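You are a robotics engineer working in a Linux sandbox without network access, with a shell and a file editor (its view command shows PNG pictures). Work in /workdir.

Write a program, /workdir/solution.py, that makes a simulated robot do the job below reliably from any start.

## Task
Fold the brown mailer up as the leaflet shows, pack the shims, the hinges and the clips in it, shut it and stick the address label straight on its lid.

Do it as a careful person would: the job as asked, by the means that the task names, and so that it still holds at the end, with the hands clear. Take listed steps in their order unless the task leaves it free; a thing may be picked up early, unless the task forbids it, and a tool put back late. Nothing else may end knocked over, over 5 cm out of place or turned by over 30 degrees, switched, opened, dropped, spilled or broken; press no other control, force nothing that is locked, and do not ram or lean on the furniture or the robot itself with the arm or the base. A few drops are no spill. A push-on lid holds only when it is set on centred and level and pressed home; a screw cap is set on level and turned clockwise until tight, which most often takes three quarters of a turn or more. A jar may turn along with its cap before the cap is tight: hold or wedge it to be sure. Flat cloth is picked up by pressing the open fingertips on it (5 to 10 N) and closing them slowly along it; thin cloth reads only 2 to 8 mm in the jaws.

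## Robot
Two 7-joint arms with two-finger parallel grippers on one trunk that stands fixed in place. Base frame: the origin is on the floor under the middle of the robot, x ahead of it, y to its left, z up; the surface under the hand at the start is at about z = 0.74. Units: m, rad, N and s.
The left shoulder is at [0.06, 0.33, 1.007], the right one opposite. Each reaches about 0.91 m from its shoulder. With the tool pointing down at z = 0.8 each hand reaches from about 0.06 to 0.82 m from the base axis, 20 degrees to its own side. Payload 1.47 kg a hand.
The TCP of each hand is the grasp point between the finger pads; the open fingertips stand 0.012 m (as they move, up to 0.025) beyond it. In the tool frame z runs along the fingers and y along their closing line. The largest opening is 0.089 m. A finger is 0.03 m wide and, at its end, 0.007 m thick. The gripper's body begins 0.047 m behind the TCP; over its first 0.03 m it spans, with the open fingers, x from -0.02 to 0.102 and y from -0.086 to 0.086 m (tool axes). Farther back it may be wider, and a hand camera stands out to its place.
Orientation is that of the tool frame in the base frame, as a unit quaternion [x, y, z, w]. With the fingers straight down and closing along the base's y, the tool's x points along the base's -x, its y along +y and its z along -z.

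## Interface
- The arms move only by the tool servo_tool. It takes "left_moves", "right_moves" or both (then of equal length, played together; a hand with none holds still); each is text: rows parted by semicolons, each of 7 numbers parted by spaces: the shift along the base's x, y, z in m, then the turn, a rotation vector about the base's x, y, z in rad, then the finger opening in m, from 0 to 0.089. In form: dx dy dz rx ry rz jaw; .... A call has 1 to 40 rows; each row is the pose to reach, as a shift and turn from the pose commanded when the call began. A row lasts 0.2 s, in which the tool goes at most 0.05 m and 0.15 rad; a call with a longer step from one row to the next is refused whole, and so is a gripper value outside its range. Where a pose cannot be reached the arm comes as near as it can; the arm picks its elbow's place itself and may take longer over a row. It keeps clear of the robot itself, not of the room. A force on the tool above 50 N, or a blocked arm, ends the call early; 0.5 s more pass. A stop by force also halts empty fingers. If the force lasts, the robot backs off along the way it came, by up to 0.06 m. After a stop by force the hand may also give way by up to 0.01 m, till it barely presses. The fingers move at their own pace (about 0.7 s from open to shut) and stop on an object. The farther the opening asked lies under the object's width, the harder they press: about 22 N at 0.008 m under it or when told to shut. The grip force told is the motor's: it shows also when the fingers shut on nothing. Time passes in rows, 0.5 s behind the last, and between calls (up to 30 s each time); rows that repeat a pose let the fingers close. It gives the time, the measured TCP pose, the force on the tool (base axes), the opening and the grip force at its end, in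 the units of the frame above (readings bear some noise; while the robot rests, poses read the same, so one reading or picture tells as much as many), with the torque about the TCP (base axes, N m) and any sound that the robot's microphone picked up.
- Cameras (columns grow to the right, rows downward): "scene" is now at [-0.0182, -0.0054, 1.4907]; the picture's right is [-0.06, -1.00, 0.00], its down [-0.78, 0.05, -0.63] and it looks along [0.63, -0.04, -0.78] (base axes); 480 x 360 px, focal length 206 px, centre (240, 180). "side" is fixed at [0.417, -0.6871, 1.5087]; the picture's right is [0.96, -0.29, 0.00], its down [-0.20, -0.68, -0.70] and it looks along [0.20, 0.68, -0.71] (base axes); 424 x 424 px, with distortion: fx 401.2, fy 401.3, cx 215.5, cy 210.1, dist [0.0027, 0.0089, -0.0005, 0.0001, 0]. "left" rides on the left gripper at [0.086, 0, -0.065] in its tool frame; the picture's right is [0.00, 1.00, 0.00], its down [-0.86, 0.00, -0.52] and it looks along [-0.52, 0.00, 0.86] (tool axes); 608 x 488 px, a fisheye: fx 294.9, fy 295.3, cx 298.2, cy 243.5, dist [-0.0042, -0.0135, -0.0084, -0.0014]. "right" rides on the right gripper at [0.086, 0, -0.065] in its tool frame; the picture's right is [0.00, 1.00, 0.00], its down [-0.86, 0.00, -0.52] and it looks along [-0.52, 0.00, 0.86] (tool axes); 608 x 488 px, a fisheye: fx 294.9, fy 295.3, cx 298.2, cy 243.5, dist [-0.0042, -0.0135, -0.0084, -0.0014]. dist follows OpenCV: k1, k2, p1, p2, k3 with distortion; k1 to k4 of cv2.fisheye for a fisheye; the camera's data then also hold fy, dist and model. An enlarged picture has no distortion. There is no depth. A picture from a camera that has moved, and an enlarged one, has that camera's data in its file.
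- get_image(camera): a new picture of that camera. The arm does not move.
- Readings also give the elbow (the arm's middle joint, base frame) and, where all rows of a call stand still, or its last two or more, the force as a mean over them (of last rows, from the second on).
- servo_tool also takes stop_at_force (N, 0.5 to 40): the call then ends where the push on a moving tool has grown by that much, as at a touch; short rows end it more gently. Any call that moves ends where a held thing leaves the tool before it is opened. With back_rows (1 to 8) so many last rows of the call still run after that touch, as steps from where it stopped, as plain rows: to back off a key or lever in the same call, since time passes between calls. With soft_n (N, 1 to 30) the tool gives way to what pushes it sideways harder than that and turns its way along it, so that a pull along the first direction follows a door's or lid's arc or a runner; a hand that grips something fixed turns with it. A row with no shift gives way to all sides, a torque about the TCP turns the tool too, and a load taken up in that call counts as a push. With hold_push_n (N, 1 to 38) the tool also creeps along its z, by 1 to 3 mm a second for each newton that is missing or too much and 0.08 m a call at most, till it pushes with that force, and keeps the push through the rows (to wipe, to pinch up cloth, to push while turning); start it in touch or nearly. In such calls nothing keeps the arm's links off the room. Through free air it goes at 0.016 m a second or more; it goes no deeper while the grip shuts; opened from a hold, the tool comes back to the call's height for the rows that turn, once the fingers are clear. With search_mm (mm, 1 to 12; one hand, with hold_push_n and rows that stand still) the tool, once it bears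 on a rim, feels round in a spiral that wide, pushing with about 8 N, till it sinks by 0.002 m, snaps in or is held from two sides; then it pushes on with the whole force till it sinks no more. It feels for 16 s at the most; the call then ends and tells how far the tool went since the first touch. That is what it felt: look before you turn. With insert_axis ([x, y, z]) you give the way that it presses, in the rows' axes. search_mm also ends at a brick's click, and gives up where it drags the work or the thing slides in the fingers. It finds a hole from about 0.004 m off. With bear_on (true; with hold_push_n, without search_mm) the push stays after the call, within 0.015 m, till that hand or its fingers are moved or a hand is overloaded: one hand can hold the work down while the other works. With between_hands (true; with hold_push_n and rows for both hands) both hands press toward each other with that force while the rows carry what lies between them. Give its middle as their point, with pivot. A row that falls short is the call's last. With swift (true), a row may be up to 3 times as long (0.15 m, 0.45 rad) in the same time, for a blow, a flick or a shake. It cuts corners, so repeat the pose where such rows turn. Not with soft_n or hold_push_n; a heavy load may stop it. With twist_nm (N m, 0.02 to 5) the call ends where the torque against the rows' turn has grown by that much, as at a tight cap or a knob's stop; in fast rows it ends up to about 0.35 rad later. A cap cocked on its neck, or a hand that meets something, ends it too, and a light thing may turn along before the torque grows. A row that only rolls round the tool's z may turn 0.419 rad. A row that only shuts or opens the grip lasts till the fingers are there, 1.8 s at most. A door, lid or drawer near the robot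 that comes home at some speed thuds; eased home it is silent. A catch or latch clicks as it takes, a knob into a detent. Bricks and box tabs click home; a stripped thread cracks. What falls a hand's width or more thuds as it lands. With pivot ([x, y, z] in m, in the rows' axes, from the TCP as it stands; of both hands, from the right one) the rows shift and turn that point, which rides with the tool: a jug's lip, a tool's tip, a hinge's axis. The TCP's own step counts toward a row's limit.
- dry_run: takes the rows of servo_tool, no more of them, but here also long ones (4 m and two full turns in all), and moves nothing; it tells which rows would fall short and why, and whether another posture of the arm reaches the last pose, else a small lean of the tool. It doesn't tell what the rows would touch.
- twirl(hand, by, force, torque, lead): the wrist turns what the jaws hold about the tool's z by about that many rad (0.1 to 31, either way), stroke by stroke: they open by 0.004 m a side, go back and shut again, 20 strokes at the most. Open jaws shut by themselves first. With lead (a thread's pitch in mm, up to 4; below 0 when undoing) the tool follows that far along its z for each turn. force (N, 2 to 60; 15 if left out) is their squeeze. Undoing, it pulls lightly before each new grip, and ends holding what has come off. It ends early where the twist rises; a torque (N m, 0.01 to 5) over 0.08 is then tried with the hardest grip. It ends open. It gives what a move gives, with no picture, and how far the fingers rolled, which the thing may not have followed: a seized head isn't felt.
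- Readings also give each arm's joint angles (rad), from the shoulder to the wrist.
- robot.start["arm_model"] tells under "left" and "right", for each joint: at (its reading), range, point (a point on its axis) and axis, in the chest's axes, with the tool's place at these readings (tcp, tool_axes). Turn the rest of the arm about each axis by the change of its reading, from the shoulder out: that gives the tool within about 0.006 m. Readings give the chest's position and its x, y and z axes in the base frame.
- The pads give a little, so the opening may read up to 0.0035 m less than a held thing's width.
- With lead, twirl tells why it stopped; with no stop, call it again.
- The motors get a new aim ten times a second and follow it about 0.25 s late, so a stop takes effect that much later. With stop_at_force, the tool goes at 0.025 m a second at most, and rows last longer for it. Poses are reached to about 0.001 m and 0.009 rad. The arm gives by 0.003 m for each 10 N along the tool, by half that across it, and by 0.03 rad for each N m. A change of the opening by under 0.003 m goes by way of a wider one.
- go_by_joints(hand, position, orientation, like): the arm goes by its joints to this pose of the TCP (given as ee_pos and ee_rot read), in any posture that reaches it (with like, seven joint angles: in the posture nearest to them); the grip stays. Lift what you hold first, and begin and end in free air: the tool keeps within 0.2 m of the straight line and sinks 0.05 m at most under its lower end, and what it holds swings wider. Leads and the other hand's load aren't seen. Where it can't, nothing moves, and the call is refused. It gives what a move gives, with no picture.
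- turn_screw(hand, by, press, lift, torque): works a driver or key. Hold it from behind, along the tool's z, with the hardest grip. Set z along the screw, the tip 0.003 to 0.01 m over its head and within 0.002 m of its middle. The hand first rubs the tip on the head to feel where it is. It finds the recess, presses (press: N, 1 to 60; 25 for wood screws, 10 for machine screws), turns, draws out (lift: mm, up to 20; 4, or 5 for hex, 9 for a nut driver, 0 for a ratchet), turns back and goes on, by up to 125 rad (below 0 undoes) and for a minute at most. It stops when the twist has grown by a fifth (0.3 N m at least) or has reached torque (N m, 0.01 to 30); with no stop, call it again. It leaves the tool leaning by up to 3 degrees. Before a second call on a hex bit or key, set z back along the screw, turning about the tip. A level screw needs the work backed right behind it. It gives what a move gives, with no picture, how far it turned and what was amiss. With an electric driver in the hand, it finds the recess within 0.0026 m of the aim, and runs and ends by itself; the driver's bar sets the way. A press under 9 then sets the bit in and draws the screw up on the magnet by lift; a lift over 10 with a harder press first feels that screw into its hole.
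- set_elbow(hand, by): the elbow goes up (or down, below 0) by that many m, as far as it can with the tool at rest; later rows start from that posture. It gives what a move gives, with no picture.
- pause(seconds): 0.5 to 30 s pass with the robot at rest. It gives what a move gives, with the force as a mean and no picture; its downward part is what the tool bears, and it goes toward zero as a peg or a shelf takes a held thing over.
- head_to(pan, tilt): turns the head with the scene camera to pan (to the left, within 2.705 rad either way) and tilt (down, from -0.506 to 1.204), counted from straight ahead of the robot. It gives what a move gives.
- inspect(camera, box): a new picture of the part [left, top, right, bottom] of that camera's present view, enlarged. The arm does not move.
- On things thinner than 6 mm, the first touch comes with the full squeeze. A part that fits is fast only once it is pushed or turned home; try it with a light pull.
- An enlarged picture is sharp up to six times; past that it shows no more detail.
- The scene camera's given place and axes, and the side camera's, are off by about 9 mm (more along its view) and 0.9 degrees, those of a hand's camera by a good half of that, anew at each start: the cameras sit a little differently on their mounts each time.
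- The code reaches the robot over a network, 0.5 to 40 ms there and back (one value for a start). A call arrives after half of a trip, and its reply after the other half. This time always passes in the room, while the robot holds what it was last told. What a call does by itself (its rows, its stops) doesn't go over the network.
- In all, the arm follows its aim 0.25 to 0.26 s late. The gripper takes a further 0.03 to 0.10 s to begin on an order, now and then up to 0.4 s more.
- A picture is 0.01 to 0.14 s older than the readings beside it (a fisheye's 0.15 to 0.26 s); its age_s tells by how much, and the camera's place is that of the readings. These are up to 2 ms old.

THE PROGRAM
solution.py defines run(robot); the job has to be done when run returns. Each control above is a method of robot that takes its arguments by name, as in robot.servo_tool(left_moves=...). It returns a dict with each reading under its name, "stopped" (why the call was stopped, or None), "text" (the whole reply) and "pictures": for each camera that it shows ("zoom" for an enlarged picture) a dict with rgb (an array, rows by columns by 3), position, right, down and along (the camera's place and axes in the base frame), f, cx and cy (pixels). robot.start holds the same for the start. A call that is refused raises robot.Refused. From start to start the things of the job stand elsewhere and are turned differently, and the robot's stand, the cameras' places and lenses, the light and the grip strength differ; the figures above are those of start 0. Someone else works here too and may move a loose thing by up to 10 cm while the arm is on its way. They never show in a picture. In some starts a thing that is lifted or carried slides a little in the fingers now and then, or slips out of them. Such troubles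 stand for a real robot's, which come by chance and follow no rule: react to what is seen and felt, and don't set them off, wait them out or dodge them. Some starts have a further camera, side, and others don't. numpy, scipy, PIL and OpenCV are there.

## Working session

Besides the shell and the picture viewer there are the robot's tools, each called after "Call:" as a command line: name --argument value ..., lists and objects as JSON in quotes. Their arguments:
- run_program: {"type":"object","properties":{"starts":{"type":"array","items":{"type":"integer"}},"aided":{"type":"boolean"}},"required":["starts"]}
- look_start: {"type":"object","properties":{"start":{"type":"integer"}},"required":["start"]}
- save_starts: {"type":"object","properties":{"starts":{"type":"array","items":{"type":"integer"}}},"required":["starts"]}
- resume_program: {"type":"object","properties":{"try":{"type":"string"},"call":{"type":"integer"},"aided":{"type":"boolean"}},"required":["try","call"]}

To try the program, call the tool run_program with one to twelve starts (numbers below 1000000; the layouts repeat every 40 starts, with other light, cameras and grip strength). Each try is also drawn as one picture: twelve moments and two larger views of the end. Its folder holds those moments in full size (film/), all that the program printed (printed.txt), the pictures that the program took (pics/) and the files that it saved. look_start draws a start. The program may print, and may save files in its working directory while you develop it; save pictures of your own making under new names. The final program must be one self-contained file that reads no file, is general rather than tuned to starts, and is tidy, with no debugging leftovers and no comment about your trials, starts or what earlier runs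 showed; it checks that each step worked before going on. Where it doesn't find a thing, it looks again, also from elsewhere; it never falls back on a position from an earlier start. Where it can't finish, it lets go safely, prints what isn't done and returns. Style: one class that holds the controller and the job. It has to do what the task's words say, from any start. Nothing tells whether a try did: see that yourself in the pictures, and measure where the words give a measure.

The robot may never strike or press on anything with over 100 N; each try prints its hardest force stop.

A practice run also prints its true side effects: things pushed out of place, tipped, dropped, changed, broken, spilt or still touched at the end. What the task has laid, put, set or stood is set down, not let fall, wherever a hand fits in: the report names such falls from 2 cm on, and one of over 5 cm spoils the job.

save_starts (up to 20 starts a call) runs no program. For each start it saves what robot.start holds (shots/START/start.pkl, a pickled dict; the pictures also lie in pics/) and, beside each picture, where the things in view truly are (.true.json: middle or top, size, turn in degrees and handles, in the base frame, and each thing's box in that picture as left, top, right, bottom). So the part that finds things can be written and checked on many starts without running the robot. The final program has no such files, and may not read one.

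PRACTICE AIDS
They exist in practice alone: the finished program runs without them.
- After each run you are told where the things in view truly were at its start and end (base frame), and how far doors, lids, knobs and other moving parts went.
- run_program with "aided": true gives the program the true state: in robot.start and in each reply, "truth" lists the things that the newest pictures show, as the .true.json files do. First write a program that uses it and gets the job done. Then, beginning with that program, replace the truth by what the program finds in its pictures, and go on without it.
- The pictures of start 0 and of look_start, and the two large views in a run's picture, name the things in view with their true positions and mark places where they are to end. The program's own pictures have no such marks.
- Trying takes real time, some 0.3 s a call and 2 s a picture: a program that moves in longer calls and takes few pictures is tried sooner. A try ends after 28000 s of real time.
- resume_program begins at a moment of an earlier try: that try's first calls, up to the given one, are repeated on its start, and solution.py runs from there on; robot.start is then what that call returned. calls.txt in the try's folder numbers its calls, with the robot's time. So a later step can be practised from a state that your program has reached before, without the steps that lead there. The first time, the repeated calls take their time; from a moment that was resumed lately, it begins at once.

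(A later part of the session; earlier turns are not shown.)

Call:
run_program --starts '[0,12,16,31,37]' --aided true

```text
start 0: the program ran to its end; ended at 327 s after 215 calls; force stops 0; side effects: parcel left front ear is still touched; parcel left back ear is still touched; parcel right side is still touched; parcel right inner is still touched; picture: runs/080_start0/film.png
truly, at the start (base frame, m): brown mailer middle [0.518, -0.03, 0.741], turned -86.0 degrees; shims middle [0.638, 0.327, 0.748], turned 102.0 degrees; brown mailer inside top [0.522, -0.029, 0.743], turned -86.0 degrees; hinges middle [0.754, 0.154, 0.748], turned -61.0 degrees; clips middle [0.505, 0.257, 0.748], turned -161.0 degrees; address label middle [0.646, -0.402, 0.815], turned -117.0 degrees; brown mailer left inner wall middle [0.501, 0.182, 0.741], turned to 0.0 degrees (shut 90.0, open 0.0); brown mailer left wall top middle [0.504, 0.144, 0.741], turned to 0.0 degrees (shut 90.0, open 0.0); brown mailer left outer wall middle [0.507, 0.104, 0.741], turned to -0.0 degrees (shut 90.0, open 0.0); brown mailer left front ear middle [0.419, 0.083, 0.741], turned to -0.0 degrees (shut 90.0, open 0.0); brown mailer right front ear middle [0.437, -0.156, 0.741], turned to -0.0 degrees (shut 90.0, open 0.0); brown mailer left back ear middle [0.598, 0.096, 0.741], turned to 0.0 degrees (shut 90.0, open 0.0); brown mailer right outer wall middle [0.528, -0.164, 0.741], turned to -0.0 degrees (shut 90.0, open 0.0); brown mailer right wall top middle [0.531, -0.203, 0.741], turned to 0.0 degrees (shut 90.0, open 0.0); brown mailer front wall middle [0.427, -0.037, 0.741], turned to 0.0 degrees (shut 90.0, open 0.0); brown mailer right inner wall middle [0.534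, -0.242, 0.741], turned to 0.0 degrees (shut 90.0, open 0.0)
truly, at the end (base frame, m): brown mailer middle [0.503, -0.008, 0.744], turned -90.0 degrees; shims middle [0.653, 0.339, 0.748], turned 134.0 degrees; brown mailer inside top [0.507, -0.008, 0.745], turned -90.0 degrees; hinges middle [0.75, 0.367, 0.748], turned -45.0 degrees; clips middle [0.504, 0.376, 0.748], turned -180.0 degrees; address label middle [0.646, -0.402, 0.815], turned -117.0 degrees; brown mailer right inner wall middle [0.502, -0.089, 0.783], turned to 67.8 degrees (shut 90.0, open 0.0); brown mailer right outer wall middle [0.502, -0.106, 0.782], turned to 89.3 degrees (shut 90.0, open 0.0); brown mailer left front ear middle [0.473, 0.088, 0.776], turned to 89.0 degrees (shut 90.0, open 0.0); brown mailer right front ear middle [0.472, -0.102, 0.78], turned to 89.5 degrees (shut 90.0, open 0.0); brown mailer right back ear middle [0.532, -0.103, 0.78], turned to 89.5 degrees (shut 90.0, open 0.0); brown mailer left back ear middle [0.534, 0.088, 0.776], turned to 89.0 degrees (shut 90.0, open 0.0); brown mailer right wall top middle [0.502, -0.102, 0.818], turned to 95.3 degrees (shut 90.0, open 0.0); brown mailer left outer wall middle [0.504, 0.126, 0.742], turned to 1.9 degrees (shut 90.0, open 0.0); brown mailer left wall top middle [0.504, 0.166, 0.742], turned to -0.3 degrees (shut 90.0, open 0.0); brown mailer front wall middle [0.448, -0.007, 0.779], turned to 91.1 degrees (shut 90.0, open 0.0)
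truly, parts that move: brown mailer left inner wall turns from 90 (shut) to 0 (open) degrees: 0 at the start, -0.1 to 0.4 on the way, 0.3 at the end; brown mailer left wall top turns from 90 (shut) to 0 (open) degrees: 0 at the start, -0.4 to 0 on the way, -0.3 at the end; brown mailer left outer wall turns from 90 (shut) to 0 (open) degrees: -0 at the start, -0 to 1.9 on the way, 1.9 at the end; brown mailer left front ear turns from 90 (shut) to 0 (open) degrees: -0 at the start, -10.9 to 168.8 on the way, 89 at the end; brown mailer right front ear turns from 90 (shut) to 0 (open) degrees: -0 at the start, -26.7 to 172 on the way, 89.5 at the end; brown mailer left back ear turns from 90 (shut) to 0 (open) degrees: 0 at the start, -21.8 to 164.1 on the way, 89 at the end; brown mailer right outer wall turns from 90 (shut) to 0 (open) degrees: -0 at the start, -0 to 90.3 on the way, 89.3 at the end; brown mailer right wall top turns from 90 (shut) to 0 (open) degrees: 0 at the start, -0.5 to 98.5 on the way, 95.3 at the end
FAIL ['fold', 'pack', 'shut', 'label'] a side does not roll in

start 12: the program ran to its end; ended at 651 s after 404 calls; force stops 0; side effects: shim pack was dropped, not set down; shims was let fall 9 cm into its place; picture: runs/080_start12/film.png
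truly, at the start (base frame, m): brown mailer middle [0.557, -0.055, 0.741], turned -177.0 degrees; shims middle [0.524, 0.346, 0.748], turned -174.0 degrees; brown mailer inside top [0.557, -0.059, 0.743], turned -177.0 degrees; hinges middle [0.6, 0.251, 0.748], turned 27.0 degrees; clips middle [0.443, 0.169, 0.748], turned -5.0 degrees; address label middle [0.374, -0.389, 0.815], turned -89.0 degrees; brown mailer right back ear middle [0.442, -0.152, 0.741], turned to 0.0 degrees (shut 90.0, open 0.0); brown mailer right lid wing middle [0.453, -0.242, 0.741], turned to 0.0 degrees (shut 90.0, open 0.0); brown mailer right outer wall middle [0.422, -0.062, 0.741], turned to -0.0 degrees (shut 90.0, open 0.0); brown mailer right wall top middle [0.383, -0.064, 0.741], turned to -0.0 degrees (shut 90.0, open 0.0); label feeder middle [0.422, -0.388, 0.777], turned -89.0 degrees; brown mailer right inner wall middle [0.344, -0.067, 0.741], turned to -0.0 degrees (shut 90.0, open 0.0); brown mailer back wall middle [0.561, -0.147, 0.741], turned to -0.0 degrees (shut 90.0, open 0.0); brown mailer lid middle [0.566, -0.236, 0.741], turned to -0.0 degrees (shut 90.0, open 0.0); brown mailer tuck flap middle [0.571, -0.323, 0.741], turned to -0.0 degrees (shut 90.0, open 0.0); brown mailer right front ear middle [0.432, 0.028, 0.741], turned to -0.0 degrees (shut 90.0, open 0.0)
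truly, at the end (base frame, m): brown mailer middle [0.561, -0.019, 0.741], turned -109.0 degrees; shims middle [0.564, -0.019, 0.751], turned 72.0 degrees; brown mailer inside top [0.565, -0.02, 0.743], turned -109.0 degrees; hinges middle [0.562, -0.02, 0.767], turned -108.0 degrees; clips middle [0.563, -0.025, 0.783], turned -108.0 degrees; address label middle [0.374, -0.389, 0.815], turned -89.0 degrees; label feeder middle [0.422, -0.388, 0.777], turned -89.0 degrees; brown mailer right wall top middle [0.531, -0.109, 0.814], turned to 86.3 degrees (shut 90.0, open 0.0); brown mailer right lid wing middle [0.529, -0.1, 0.823], turned to 89.0 degrees (shut 90.0, open 0.0); brown mailer right outer wall middle [0.53, -0.112, 0.778], turned to 89.6 degrees (shut 90.0, open 0.0); brown mailer right inner wall middle [0.532, -0.105, 0.779], turned to 93.1 degrees (shut 90.0, open 0.0); brown mailer right back ear middle [0.559, -0.118, 0.776], turned to 89.5 degrees (shut 90.0, open 0.0); brown mailer right front ear middle [0.502, -0.099, 0.776], turned to 89.5 degrees (shut 90.0, open 0.0); brown mailer left lid wing middle [0.584, 0.066, 0.823], turned to 89.1 degrees (shut 90.0, open 0.0); brown mailer left wall top middle [0.591, 0.072, 0.814], turned to 88.7 degrees (shut 90.0, open 0.0); brown mailer tuck flap middle [0.499, 0.002, 0.872], turned to 44.0 degrees (shut 90.0, open 0.0)
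truly, parts that move: brown mailer right back ear turns from 90 (shut) to 0 (open) degrees: 0 at the start, -11 to 159.3 on the way, 89.5 at the end; brown mailer right lid wing turns from 90 (shut) to 0 (open) degrees: 0 at the start, 0 to 172 on the way, 89 at the end; brown mailer right outer wall turns from 90 (shut) to 0 (open) degrees: -0 at the start, -0.1 to 90.4 on the way, 89.6 at the end; brown mailer right wall top turns from 90 (shut) to 0 (open) degrees: -0 at the start, -0.4 to 97.7 on the way, 86.3 at the end; brown mailer right inner wall turns from 90 (shut) to 0 (open) degrees: -0 at the start, -0.5 to 109.4 on the way, 93.1 at the end; brown mailer back wall turns from 90 (shut) to 0 (open) degrees: -0 at the start, -0 to 143.6 on the way, 91.1 at the end; brown mailer lid turns from 90 (shut) to 0 (open) degrees: -0 at the start, -75 to 88 on the way, 53.2 at the end; brown mailer tuck flap turns from 90 (shut) to 0 (open) degrees: -0 at the start, -0 to 117 on the way, 44 at the end
FAIL ['shut', 'label'] the lid does not stay shut

start 16: the program ran to its end; ended at 760 s after 477 calls; force stops 1, the hardest at 50 N; side effects: none; picture: runs/080_start16/film.png
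truly, at the start (base frame, m): brown mailer middle [0.54, -0.094, 0.741], turned 85.0 degrees; shims middle [0.422, 0.166, 0.748], turned 140.0 degrees; brown mailer inside top [0.536, -0.093, 0.743], turned 85.0 degrees; hinges middle [0.727, 0.239, 0.748], turned -55.0 degrees; clips middle [0.635, 0.365, 0.748], turned 61.0 degrees; address label middle [0.445, -0.421, 0.815], turned -89.0 degrees; brown mailer left back ear middle [0.441, -0.206, 0.741], turned to 0.0 degrees (shut 90.0, open 0.0); brown mailer back wall middle [0.449, -0.087, 0.741], turned to -0.0 degrees (shut 90.0, open 0.0); brown mailer right back ear middle [0.46, 0.033, 0.741], turned to 0.0 degrees (shut 90.0, open 0.0); brown mailer right inner wall middle [0.557, 0.118, 0.741], turned to 0.0 degrees (shut 90.0, open 0.0); brown mailer right lid wing middle [0.369, 0.034, 0.741], turned to 0.0 degrees (shut 90.0, open 0.0); brown mailer right wall top middle [0.554, 0.08, 0.741], turned to 0.0 degrees (shut 90.0, open 0.0); brown mailer left lid wing middle [0.351, -0.193, 0.741], turned to 0.0 degrees (shut 90.0, open 0.0); brown mailer lid middle [0.359, -0.079, 0.741], turned to -0.0 degrees (shut 90.0, open 0.0); brown mailer left outer wall middle [0.53, -0.228, 0.741], turned to -0.0 degrees (shut 90.0, open 0.0); brown mailer right outer wall middle [0.551, 0.04, 0.741], turned to -0.0 degrees (shut 90.0, open 0.0)
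truly, at the end (base frame, m): brown mailer middle [0.546, -0.02, 0.741], turned -106.0 degrees; shims middle [0.55, -0.021, 0.751], turned 74.0 degrees; brown mailer inside top [0.55, -0.021, 0.743], turned -106.0 degrees; hinges middle [0.55, -0.021, 0.767], turned -106.0 degrees; clips middle [0.549, -0.022, 0.783], turned 75.0 degrees; address label middle [0.445, -0.421, 0.815], turned -89.0 degrees; brown mailer right wall top middle [0.52, -0.112, 0.814], turned to 88.4 degrees (shut 90.0, open 0.0); brown mailer right lid wing middle [0.52, -0.103, 0.823], turned to 88.6 degrees (shut 90.0, open 0.0); label feeder middle [0.493, -0.42, 0.777], turned -89.0 degrees; brown mailer right outer wall middle [0.52, -0.115, 0.778], turned to 89.6 degrees (shut 90.0, open 0.0); brown mailer right inner wall middle [0.521, -0.108, 0.778], turned to 91.0 degrees (shut 90.0, open 0.0); brown mailer right back ear middle [0.55, -0.12, 0.776], turned to 89.5 degrees (shut 90.0, open 0.0); brown mailer right front ear middle [0.489, -0.103, 0.777], turned to 89.5 degrees (shut 90.0, open 0.0); brown mailer left lid wing middle [0.566, 0.064, 0.823], turned to 92.4 degrees (shut 90.0, open 0.0); brown mailer left wall top middle [0.572, 0.072, 0.814], turned to 89.9 degrees (shut 90.0, open 0.0); brown mailer left front ear middle [0.541, 0.08, 0.777], turned to 89.5 degrees (shut 90.0, open 0.0)
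truly, parts that move: brown mailer left back ear turns from 90 (shut) to 0 (open) degrees: 0 at the start, -26.7 to 164.2 on the way, 89.5 at the end; brown mailer back wall turns from 90 (shut) to 0 (open) degrees: -0 at the start, -0 to 149.2 on the way, 89.6 at the end; brown mailer right back ear turns from 90 (shut) to 0 (open) degrees: 0 at the start, -26.7 to 162.8 on the way, 89.5 at the end; brown mailer right inner wall turns from 90 (shut) to 0 (open) degrees: 0 at the start, -0.2 to 110.7 on the way, 91 at the end; brown mailer right lid wing turns from 90 (shut) to 0 (open) degrees: 0 at the start, 0 to 172 on the way, 88.6 at the end; brown mailer right wall top turns from 90 (shut) to 0 (open) degrees: 0 at the start, -0.5 to 98.3 on the way, 88.4 at the end; brown mailer left lid wing turns from 90 (shut) to 0 (open) degrees: 0 at the start, -0.8 to 172 on the way, 92.4 at the end; brown mailer lid turns from 90 (shut) to 0 (open) degrees: -0 at the start, -73.7 to 89.5 on the way, 54.3 at the end
FAIL ['shut', 'label'] the lid does not stay shut

start 31: the program ran to its end; ended at 538 s after 344 calls; force stops 0; side effects: none; picture: runs/080_start31/film.png
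truly, at the start (base frame, m): brown mailer middle [0.504, 0.055, 0.741], turned -89.0 degrees; shims middle [0.717, 0.381, 0.748], turned 3.0 degrees; brown mailer inside top [0.508, 0.055, 0.743], turned -89.0 degrees; hinges middle [0.722, 0.263, 0.748], turned -23.0 degrees; clips middle [0.521, 0.446, 0.748], turned -92.0 degrees; address label middle [0.675, -0.265, 0.815], turned -98.0 degrees; brown mailer right front ear middle [0.415, -0.066, 0.741], turned to -0.0 degrees (shut 90.0, open 0.0); brown mailer right outer wall middle [0.506, -0.079, 0.741], turned to -0.0 degrees (shut 90.0, open 0.0); brown mailer right wall top middle [0.506, -0.119, 0.741], turned to 0.0 degrees (shut 90.0, open 0.0); brown mailer right inner wall middle [0.507, -0.157, 0.741], turned to 0.0 degrees (shut 90.0, open 0.0); brown mailer right back ear middle [0.596, -0.063, 0.741], turned to 0.0 degrees (shut 90.0, open 0.0); brown mailer front wall middle [0.413, 0.054, 0.741], turned to -0.0 degrees (shut 90.0, open 0.0); brown mailer left front ear middle [0.412, 0.174, 0.741], turned to -0.0 degrees (shut 90.0, open 0.0); brown mailer back wall middle [0.596, 0.056, 0.741], turned to -0.0 degrees (shut 90.0, open 0.0); brown mailer left inner wall middle [0.501, 0.268, 0.741], turned to 0.0 degrees (shut 90.0, open 0.0); brown mailer left wall top middle [0.502, 0.229, 0.741], turned to 0.0 degrees (shut 90.0, open 0.0)
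truly, at the end (base frame, m): brown mailer middle [0.519, 0.089, 0.741], turned -82.0 degrees; shims middle [0.523, 0.087, 0.751], turned -81.0 degrees; brown mailer inside top [0.523, 0.09, 0.743], turned -82.0 degrees; hinges middle [0.522, 0.091, 0.767], turned -82.0 degrees; clips middle [0.523, 0.089, 0.783], turned -82.0 degrees; address label middle [0.675, -0.265, 0.815], turned -98.0 degrees; brown mailer left wall top middle [0.505, 0.183, 0.814], turned to 83.7 degrees (shut 90.0, open 0.0); brown mailer left front ear middle [0.475, 0.179, 0.776], turned to 89.5 degrees (shut 90.0, open 0.0); brown mailer front wall middle [0.464, 0.081, 0.777], turned to 90.9 degrees (shut 90.0, open 0.0); brown mailer tuck flap middle [0.642, 0.108, 0.924], turned to 59.3 degrees (shut 90.0, open 0.0); brown mailer left inner wall middle [0.505, 0.18, 0.779], turned to 95.7 degrees (shut 90.0, open 0.0); brown mailer left outer wall middle [0.504, 0.187, 0.778], turned to 89.6 degrees (shut 90.0, open 0.0); brown mailer right lid wing middle [0.609, 0.014, 0.871], turned to 88.5 degrees (shut 90.0, open 0.0); brown mailer left back ear middle [0.538, 0.188, 0.778], turned to 89.5 degrees (shut 90.0, open 0.0); brown mailer left lid wing middle [0.583, 0.187, 0.871], turned to 88.8 degrees (shut 90.0, open 0.0); brown mailer lid middle [0.615, 0.104, 0.853], turned to -38.1 degrees (shut 90.0, open 0.0)
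truly, parts that move: brown mailer right front ear turns from 90 (shut) to 0 (open) degrees: -0 at the start, -27.6 to 171.1 on the way, 89.5 at the end; brown mailer right outer wall turns from 90 (shut) to 0 (open) degrees: -0 at the start, -0.3 to 90.3 on the way, 89.6 at the end; brown mailer right wall top turns from 90 (shut) to 0 (open) degrees: 0 at the start, -0.5 to 98.5 on the way, 87.9 at the end; brown mailer right inner wall turns from 90 (shut) to 0 (open) degrees: 0 at the start, -0.4 to 110.8 on the way, 91.5 at the end; brown mailer right back ear turns from 90 (shut) to 0 (open) degrees: 0 at the start, -15.8 to 158.7 on the way, 89.5 at the end; brown mailer front wall turns from 90 (shut) to 0 (open) degrees: -0 at the start, -0.1 to 149.6 on the way, 90.9 at the end; brown mailer left front ear turns from 90 (shut) to 0 (open) degrees: -0 at the start, -11.5 to 169.1 on the way, 89.5 at the end; brown mailer back wall turns from 90 (shut) to 0 (open) degrees: -0 at the start, -0 to 146 on the way, 85.4 at the end
FAIL ['shut', 'label'] the arm does not get where it should

start 37: the program ran to its end; ended at 629 s after 391 calls; force stops 0; side effects: none; picture: runs/080_start37/film.png
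truly, at the start (base frame, m): brown mailer middle [0.639, -0.15, 0.741], turned 111.0 degrees; shims middle [0.577, 0.176, 0.748], turned 180.0 degrees; brown mailer inside top [0.635, -0.151, 0.743], turned 111.0 degrees; hinges middle [0.831, 0.102, 0.748], turned 123.0 degrees; clips middle [0.7, 0.248, 0.748], turned -95.0 degrees; address label middle [0.505, -0.478, 0.815], turned -93.0 degrees; brown mailer lid middle [0.469, -0.214, 0.741], turned to -0.0 degrees (shut 90.0, open 0.0); brown mailer tuck flap middle [0.388, -0.244, 0.741], turned to -0.0 degrees (shut 90.0, open 0.0); brown mailer right lid wing middle [0.43, -0.107, 0.741], turned to 0.0 degrees (shut 90.0, open 0.0); brown mailer back wall middle [0.553, -0.182, 0.741], turned to -0.0 degrees (shut 90.0, open 0.0); brown mailer left lid wing middle [0.51, -0.32, 0.741], turned to 0.0 degrees (shut 90.0, open 0.0); brown mailer right back ear middle [0.513, -0.069, 0.741], turned to 0.0 degrees (shut 90.0, open 0.0); brown mailer left back ear middle [0.597, -0.293, 0.741], turned to 0.0 degrees (shut 90.0, open 0.0); brown mailer right outer wall middle [0.592, -0.024, 0.741], turned to -0.0 degrees (shut 90.0, open 0.0); brown mailer right wall top middle [0.578, 0.013, 0.741], turned to 0.0 degrees (shut 90.0, open 0.0); brown mailer left outer wall middle [0.686, -0.276, 0.741], turned to -0.0 degrees (shut 90.0, open 0.0)
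truly, at the end (base frame, m): brown mailer middle [0.539, -0.028, 0.741], turned -120.0 degrees; shims middle [0.544, -0.033, 0.751], turned 60.0 degrees; brown mailer inside top [0.543, -0.03, 0.743], turned -120.0 degrees; hinges middle [0.543, -0.034, 0.767], turned 59.0 degrees; clips middle [0.542, -0.029, 0.783], turned -121.0 degrees; address label middle [0.505, -0.478, 0.815], turned -93.0 degrees; brown mailer right wall top middle [0.492, -0.111, 0.814], turned to 87.8 degrees (shut 90.0, open 0.0); brown mailer right lid wing middle [0.491, -0.102, 0.823], turned to 88.6 degrees (shut 90.0, open 0.0); brown mailer right outer wall middle [0.49, -0.114, 0.778], turned to 89.6 degrees (shut 90.0, open 0.0); brown mailer right inner wall middle [0.493, -0.108, 0.778], turned to 91.7 degrees (shut 90.0, open 0.0); brown mailer right back ear middle [0.518, -0.126, 0.776], turned to 89.5 degrees (shut 90.0, open 0.0); brown mailer right front ear middle [0.466, -0.096, 0.776], turned to 89.5 degrees (shut 90.0, open 0.0); brown mailer left lid wing middle [0.579, 0.05, 0.823], turned to 88.6 degrees (shut 90.0, open 0.0); brown mailer left wall top middle [0.587, 0.054, 0.814], turned to 90.0 degrees (shut 90.0, open 0.0); brown mailer tuck flap middle [0.483, 0.004, 0.871], turned to 45.3 degrees (shut 90.0, open 0.0); brown mailer lid middle [0.548, -0.034, 0.845], turned to 53.4 degrees (shut 90.0, open 0.0)
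truly, parts that move: brown mailer lid turns from 90 (shut) to 0 (open) degrees: -0 at the start, -74.7 to 87.4 on the way, 53.4 at the end; brown mailer tuck flap turns from 90 (shut) to 0 (open) degrees: -0 at the start, -0 to 117.2 on the way, 45.3 at the end; brown mailer right lid wing turns from 90 (shut) to 0 (open) degrees: 0 at the start, 0 to 172 on the way, 88.6 at the end; brown mailer back wall turns from 90 (shut) to 0 (open) degrees: -0 at the start, -0 to 145.8 on the way, 91.1 at the end; brown mailer left lid wing turns from 90 (shut) to 0 (open) degrees: 0 at the start, -2.4 to 172 on the way, 88.6 at the end; brown mailer right back ear turns from 90 (shut) to 0 (open) degrees: 0 at the start, -15.8 to 167.7 on the way, 89.5 at the end; brown mailer left back ear turns from 90 (shut) to 0 (open) degrees: 0 at the start, -15.8 to 164.5 on the way, 89.5 at the end; brown mailer right outer wall turns from 90 (shut) to 0 (open) degrees: -0 at the start, -0 to 90.3 on the way, 89.6 at the end
FAIL ['shut', 'label'] the lid does not stay shut
```

```bash
cd /workdir; sed -n '/## fold_sides/,$p' runs/080_start0/log.txt | cut -c1-200; for s in 12; do sed -n '/## pack/,$p' runs/080_start$s/log.txt | cut -c1-180 | head -60; done
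```

```text
## fold_sides call 186
   see strips 1.00 [503, -2, -90] err -0.9 -0.3 0.2
pinch 3.4 t298 l 94.9 -0.6 19.9 -180 -0 6 F[0,-1,0] J[-0.9,0.7,-2.0] b(1,1 y-0 t0) F=77 B=79
bearing t299 l 93.7 0.9 19.7 -180 -0 6 F[1,-3,11] J[-0.9,0.7,-2.0] b(2,2 y-0 t0) F=77 B=79
   see strips 0.96 [504, -4, -90] err -0.8 -0.0 -0.0
## raise_sider call 195
touch t311 r 249.6 -28.6 0.2 -86 -0 0 F[4,1,1] J[-0.6,0.6,-1.0] b(-0,1 y0 t0) F=78 B=79
lift 3.3 t313 r 247.0 -30.0 11.1 -86 0 -9 F[3,0,0] J[-0.5,0.8,-1.0] b(-2,1 y0 t0) F=78 B=80
up t316 r 208.0 -29.6 85.5 -91 0 0 F[2,1,1] J[-0.3,0.8,-1.1] b(-3,1 y0 t0) Rin=14 Rto=20 F=78 B=80
half t318 r 103.2 8.9 128.9 -150 -12 5 F[0,-1,0] J[-0.1,0.6,-2.2] b(-3,1 y-1 t0) Rin=7 Rto=13 Rou=81 F=78 B=80
nearly square t320 l 96.0 -1.4 11.0 -180 -0 7 F[1,3,8] J[-0.9,0.7,-2.0] b(-1,1 y0 t0) Rin=6 Rto=13 F=87 Rou=82
over t322 r 55.1 0.0 84.8 -180 -18 7 F[1,-2,2] J[-0.4,0.4,-2.5] b(-2,-1 y0 t0) Rto=67 Rin=13
between t323 r 57.1 1.4 53.9 -180 -10 7 F[0,0,3] J[-0.5,0.5,-2.3] b(-2,-1 y0 t0) Rto=98 Rin=24
square t324 l 95.3 -2.6 7.3 -180 -0 6 F[3,-7,21] J[-0.9,0.7,-2.0] b(-2,-1 y0 t0) Rto=98 Rin=24
low w37.4 t325 r 63.9 -0.5 11.2 -180 -5 7 F[-2,0,0] J[-0.7,0.5,-2.1] b(-1,-1 y0 t0) Rin=60 Rto=98
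squeezed w28.8 t327 r 89.6 -0.1 13.6 -179 -1 7 F[-8,1,0] J[-0.8,0.6,-2.0] b(4,-0 y0 t1) Rin=68 Rto=95
['guarded:1248', 'work:1164', 'f:1272', 'fold_sides:1118', 'roll_in:831'] RuntimeError('a side does not roll in')
FAIL t327 l 91.8 -1.1 7.1 -180 -1 7 F[-2,-2,18] J[-0.9,0.7,-2.0] b(4,-0 y0 t1) Rin=68 Rto=95
FAIL t327 r 89.6 -0.1 13.6 -179 -1 7 F[-8,1,0] J[-0.8,0.6,-2.0] b(4,-0 y0 t1) Rin=68 Rto=95
## pack call 308
   see shims 1.00 [523, 393, -180] err -0.6 -0.7 0.1
picked shims w53.9 t490 l 0.9 1.2 6.5 -90 -0 -0 F[0,0,0] J[-0.6,0.7,0.3] b(-29,-390 y-87 t0) Rto=87 Rliwi=89 Rin=93
   ! ['heard: thud'] stopped in row 20 (left hand): the held thing left the tool; the comma 
over box w40.1 t496 l -0.1 1.3 107.8 -90 -0 1 F[0,1,0] J[-0.6,1.1,-0.4] b(0,-1 y-0 t0) li=-37 B=84 Rto=87 Lliwi=89 Rliwi=89 Rin=93 tuF=58
set t496 l -0.1 1.3 107.8 -90 -0 1 F[0,1,0] J[-0.6,1.1,-0.4] b(0,-1 y-0 t0) li=-37 B=84 Rto=87 Lliwi=89 Rliwi=89 Rin=93 tuF=58
packed 0.20 t499 l 0.3 -34.2 120.2 -90 0 -0 F[0,0,0] J[-0.6,1.0,-0.4] b(0,-1 y-0 t0) Rto=87 li=-37 B=84 Rin=93 Lliwi=89
   see hinges 1.00 [664, 376, 0] err 0.2 -1.0 -0.0
picked hinges w49.9 t510 l 1.3 -0.2 9.0 -90 -0 0 F[1,0,-1] J[-0.7,0.9,0.3] b(-170,-373 y-87 t0) Rto=87 Rliwi=89 Rin=93 Lliwi=89
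over box w49.9 t516 l 2.3 -2.2 105.0 -90 0 0 F[0,-1,-1] J[-0.7,1.1,-0.4] b(0,-1 y-0 t0) li=-37 B=84 Rto=87 Lliwi=89 Rliwi=89 Rin=93
set t519 l 1.3 0.5 29.6 -90 0 0 F[0,-1,-2] J[-0.8,1.0,-0.3] b(0,-1 y-0 t0) B=84 Rin=93 Rto=87
packed 0.24 t523 l -1.1 -36.0 120.8 -90 0 0 F[0,0,0] J[-0.7,1.1,-0.4] b(0,-1 y-0 t0) Rto=87 li=-37 B=84 Rin=93 Rliwi=89
   see clips 0.97 [386, 383, 0] err -0.4 -1.0 -0.2
picked clips w52.4 t533 l 1.5 -1.4 8.4 -90 -0 -0 F[0,0,-1] J[-0.6,0.5,0.3] b(110,-380 y-87 t0) Rto=87 Rliwi=89 Rin=93
over box w52.4 t538 l -0.6 5.2 109.4 -90 -0 0 F[0,0,-2] J[-0.7,1.1,-0.4] b(0,-1 y-0 t0) li=-37 B=84 Rto=87 Rliwi=89 Lliwi=89 Rin=93 tuF=58
set t540 l -2.5 3.8 44.8 -90 -0 0 F[1,0,0] J[-0.8,1.0,-0.4] b(0,-1 y-0 t0) B=84 Rto=87 Rin=93
packed 0.17 t544 l -2.3 -36.0 119.8 -90 0 0 F[0,0,0] J[-0.6,1.1,-0.4] b(0,-1 y-0 t0) Rto=87 li=-37 B=84 Rin=93 Rliwi=89
DONE pack t546  b(0,-1 y-0 t0) Lliwi=89 Rto=87 Rliwi=89
## close call 346
   see tray 0.98 [494, 2, -87] err 1.7 -0.2 -0.1
behind t552 r 31.8 151.1 116.7 0 -15 -0 F[0,0,-1] J[0.7,1.2,0.0] b(-0,-2 y0 t0) tuF=58 li=-37 Rliwi=89 Rin=93
15 t555 r 30.4 33.6 156.2 0 -15 0 F[0,0,0] J[0.5,1.0,0.1] b(1,-3 y-1 t0) tuF=58 li=23 Rliwi=88 Rto=87
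wings in t557 r 30.3 6.9 146.3 0 -15 -0 F[0,1,2] J[0.5,0.9,0.1] b(1,-3 y-1 t0) li=34 tuF=58 Rliwi=88 Rto=87 Lliwi=89
creased t561 r 29.4 -31.4 97.7 0 -15 -0 F[0,1,1] J[0.5,0.8,0.1] b(0,-7 y-2 t0) li=73 Rto=86 Rliwi=89 tuF=58 Rin=93
back t563 r 29.3 25.6 116.0 0 -15 -0 F[0,0,0] J[0.6,0.9,0.0] b(0,-7 y-2 t0) li=36 Rliwi=89 tuF=58 Rto=86 Rin=93 Lliwi=89
bent t567 l 15.3 -39.6 100.3 -90 -15 55 F[1,-1,1] J[-2.1,0.6,1.3] b(6,18 y-10 t0) tuF=85 li=60 Rliwi=89 Rto=86 Lliwi=89 Rin=93
tuck in t568 l 15.5 -44.5 90.3 -90 -15 55 F[0,0,0] J[-2.2,0.6,1.4] b(6,18 y-10 t0) tuF=76 li=68 Rliwi=89 Rto=86 Rin=93 Lliwi=89
off t569 r 29.8 13.0 96.0 0 -15 -0 F[1,1,1] J[0.6,0.8,0.0] b(6,18 y-10 t0) li=69 Rliwi=89 Rto=86 tuF=59 Rin=93
down t571 r 29.2 -23.9 81.5 0 -15 -0 F[-1,2,3] J[0.6,0.7,0.0] b(6,17 y-10 t0) li=85 Rto=86 Rliwi=89 tuF=56 Rin=93
pressed t572 r 29.8 -23.8 77.3 0 -15 -0 F[4,-7,23] J[0.6,0.7,0.0] b(6,17 y-10 t0) li=87 Rto=86 Rliwi=89 tuF=26 Rin=93
shut t574  b(6,17 y-10 t0) tuF=45 li=49 Rliwi=89 Rto=86 Lliwi=89 Rin=93
ajar 1.00 t578  b(6,17 y-10 t0) Rliwi=89 Rto=86 Rin=93 li=49 tuF=45
   see tray 0.99 [513, -3, -97] err 2.0 -0.5 0.1
behind t586 r 30.3 150.5 125.2 0 -15 -0 F[0,0,0] J[0.7,1.1,0.1] b(-0,-1 y-0 t0) tuF=45 li=49 Lliwi=89 Rliwi=89
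15 t589 r 28.9 35.2 148.4 0 -15 -0 F[0,-1,0] J[0.5,0.9,0.2] b(-0,-1 y-0 t0) li=49 tuF=45 Lliwi=89 Rliwi=89
wings in t591 r 30.7 6.5 145.8 0 -15 -0 F[0,0,1] J[0.5,0.9,0.3] b(-0,-1 y-0 t0) li=49 tuF=45 Rliwi=89 Lliwi=89 Rto=86
creased t595 r 30.4 -33.8 97.1 0 -15 -0 F[0,-1,2] J[0.6,0.7,0.3] b(-0,-1 y-0 t0) li=75 Rto=86 Rliwi=89 tuF=45 Rin=93
back t597 r 31.1 24.6 117.9 0 -15 -0 F[0,1,1] J[0.6,0.8,0.2] b(-0,-1 y-0 t0) li=50 Rliwi=89 tuF=45 Rto=86 Rin=93 Lliwi=89
bent t601 l 10.0 -38.8 96.0 -90 -15 55 F[1,-1,0] J[-2.7,0.4,1.8] b(5,23 y-6 t0) tuF=73 li=69 Rto=86 Rliwi=89 Rin=93 Lliwi=89
tuck in t602 l 9.1 -45.1 88.1 -90 -15 55 F[0,-1,2] J[-2.7,0.4,1.8] b(5,23 y-6 t0) tuF=70 li=71 Rto=86 Rliwi=89 Rin=93
off t604 r 31.3 13.4 98.1 0 -15 -0 F[0,0,1] J[0.6,0.8,0.2] b(5,23 y-6 t0) li=69 Rliwi=89 Rto=86 tuF=59 Rin=93
down t606 r 31.0 -22.7 81.4 0 -15 0 F[0,2,3] J[0.6,0.7,0.2] b(5,23 y-6 t0) li=85 Rto=86 tuF=54 Rliwi=89 Rin=93
pressed t607 r 30.9 -22.2 77.2 -0 -16 -0 F[6,-7,24] J[0.6,0.7,0.2] b(5,23 y-6 t0) li=88 Rto=86 tuF=21 Rliwi=89 Rin=93
shut t609  b(5,23 y-6 t0) tuF=44 li=52 Rliwi=89 Rto=86 Lliwi=89 Rin=93
ajar 1.00 t613  b(5,23 y-6 t0) Rliwi=89 Rto=86 Rin=93 tuF=44 li=52
   see tray 0.95 [537, -11, -103] err 1.3 0.1 -0.3
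behind t622 r 29.0 147.3 120.7 -0 -15 0 F[0,0,0] J[0.8,1.1,0.2] b(0,-0 y0 t0) tuF=74 li=49 Lliwi=89 Rliwi=89
15 t625 r 32.2 37.7 153.2 0 -15 0 F[-1,0,0] J[0.6,1.0,0.3] b(0,-0 y0 t0) tuF=74 li=49 Lliwi=89 Rliwi=89
wings in t626 r 30.7 5.1 146.2 0 -15 0 F[0,1,0] J[0.6,0.9,0.3] b(0,-0 y0 t0) li=49 tuF=74 Rliwi=89 Lliwi=89 Rto=86
creased t630 r 31.9 -34.0 95.9 -0 -15 0 F[0,0,1] J[0.7,0.7,0.3] b(0,-0 y0 t0) li=76 Rto=86 Rliwi=89 tuF=57 Rin=93
back t632 r 28.7 27.8 116.4 -0 -15 0 F[-1,1,1] J[0.7,0.9,0.2] b(0,-0 y0 t0) li=52 Rliwi=89 Rto=86 tuF=57 Rin=93 Lliwi=89
bent t636 l 9.0 -37.6 102.3 -90 -15 55 F[-1,0,1] J[-2.6,0.6,1.0] b(4,22 y-5 t0) tuF=70 li=68 Rliwi=89 Rto=86 Rin=93 Lliwi=89
tuck in t637 l 10.3 -44.4 89.3 -90 -15 55 F[0,-1,0] J[-2.6,0.7,1.0] b(4,22 y-5 t0) tuF=67 li=72 Rto=86 Rliwi=89 Rin=93
off t638 r 30.5 15.7 96.9 -0 -15 0 F[1,1,0] J[0.7,0.8,0.2] b(4,22 y-5 t0) li=69 Rliwi=89 Rto=86 tuF=57 Rin=93
down t640 r 30.9 -24.5 81.1 -0 -15 0 F[0,1,3] J[0.7,0.7,0.2] b(4,22 y-5 t0) li=86 Rto=86 tuF=52 Rliwi=89 Rin=93
pressed t642 r 28.7 -22.6 77.6 0 -16 0 F[4,-2,22] J[0.7,0.7,0.2] b(2,24 y-6 t0) li=87 Rto=86 tuF=29 Rliwi=89 Rin=93
shut t644  b(3,24 y-6 t0) tuF=44 li=53 Rliwi=89 Rto=86 Lliwi=89 Rin=93
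ajar 1.00 t648  b(3,24 y-6 t0) Rliwi=89 Rto=86 Rin=93 tuF=44 li=53
['guarded:1248', 'work:1167', 'f:1272', 'close:1144', 'tries:126'] RuntimeError('the lid does not stay shut')
FAIL t651 l 270.0 -133.7 200.3 -90 0 0 F[0,0,1] J[-0.5,1.2,-1.3] b(3,24 y-6 t0) Rto=86 Rliwi=89 Rin=93 Lliwi=89 tuF=44
```

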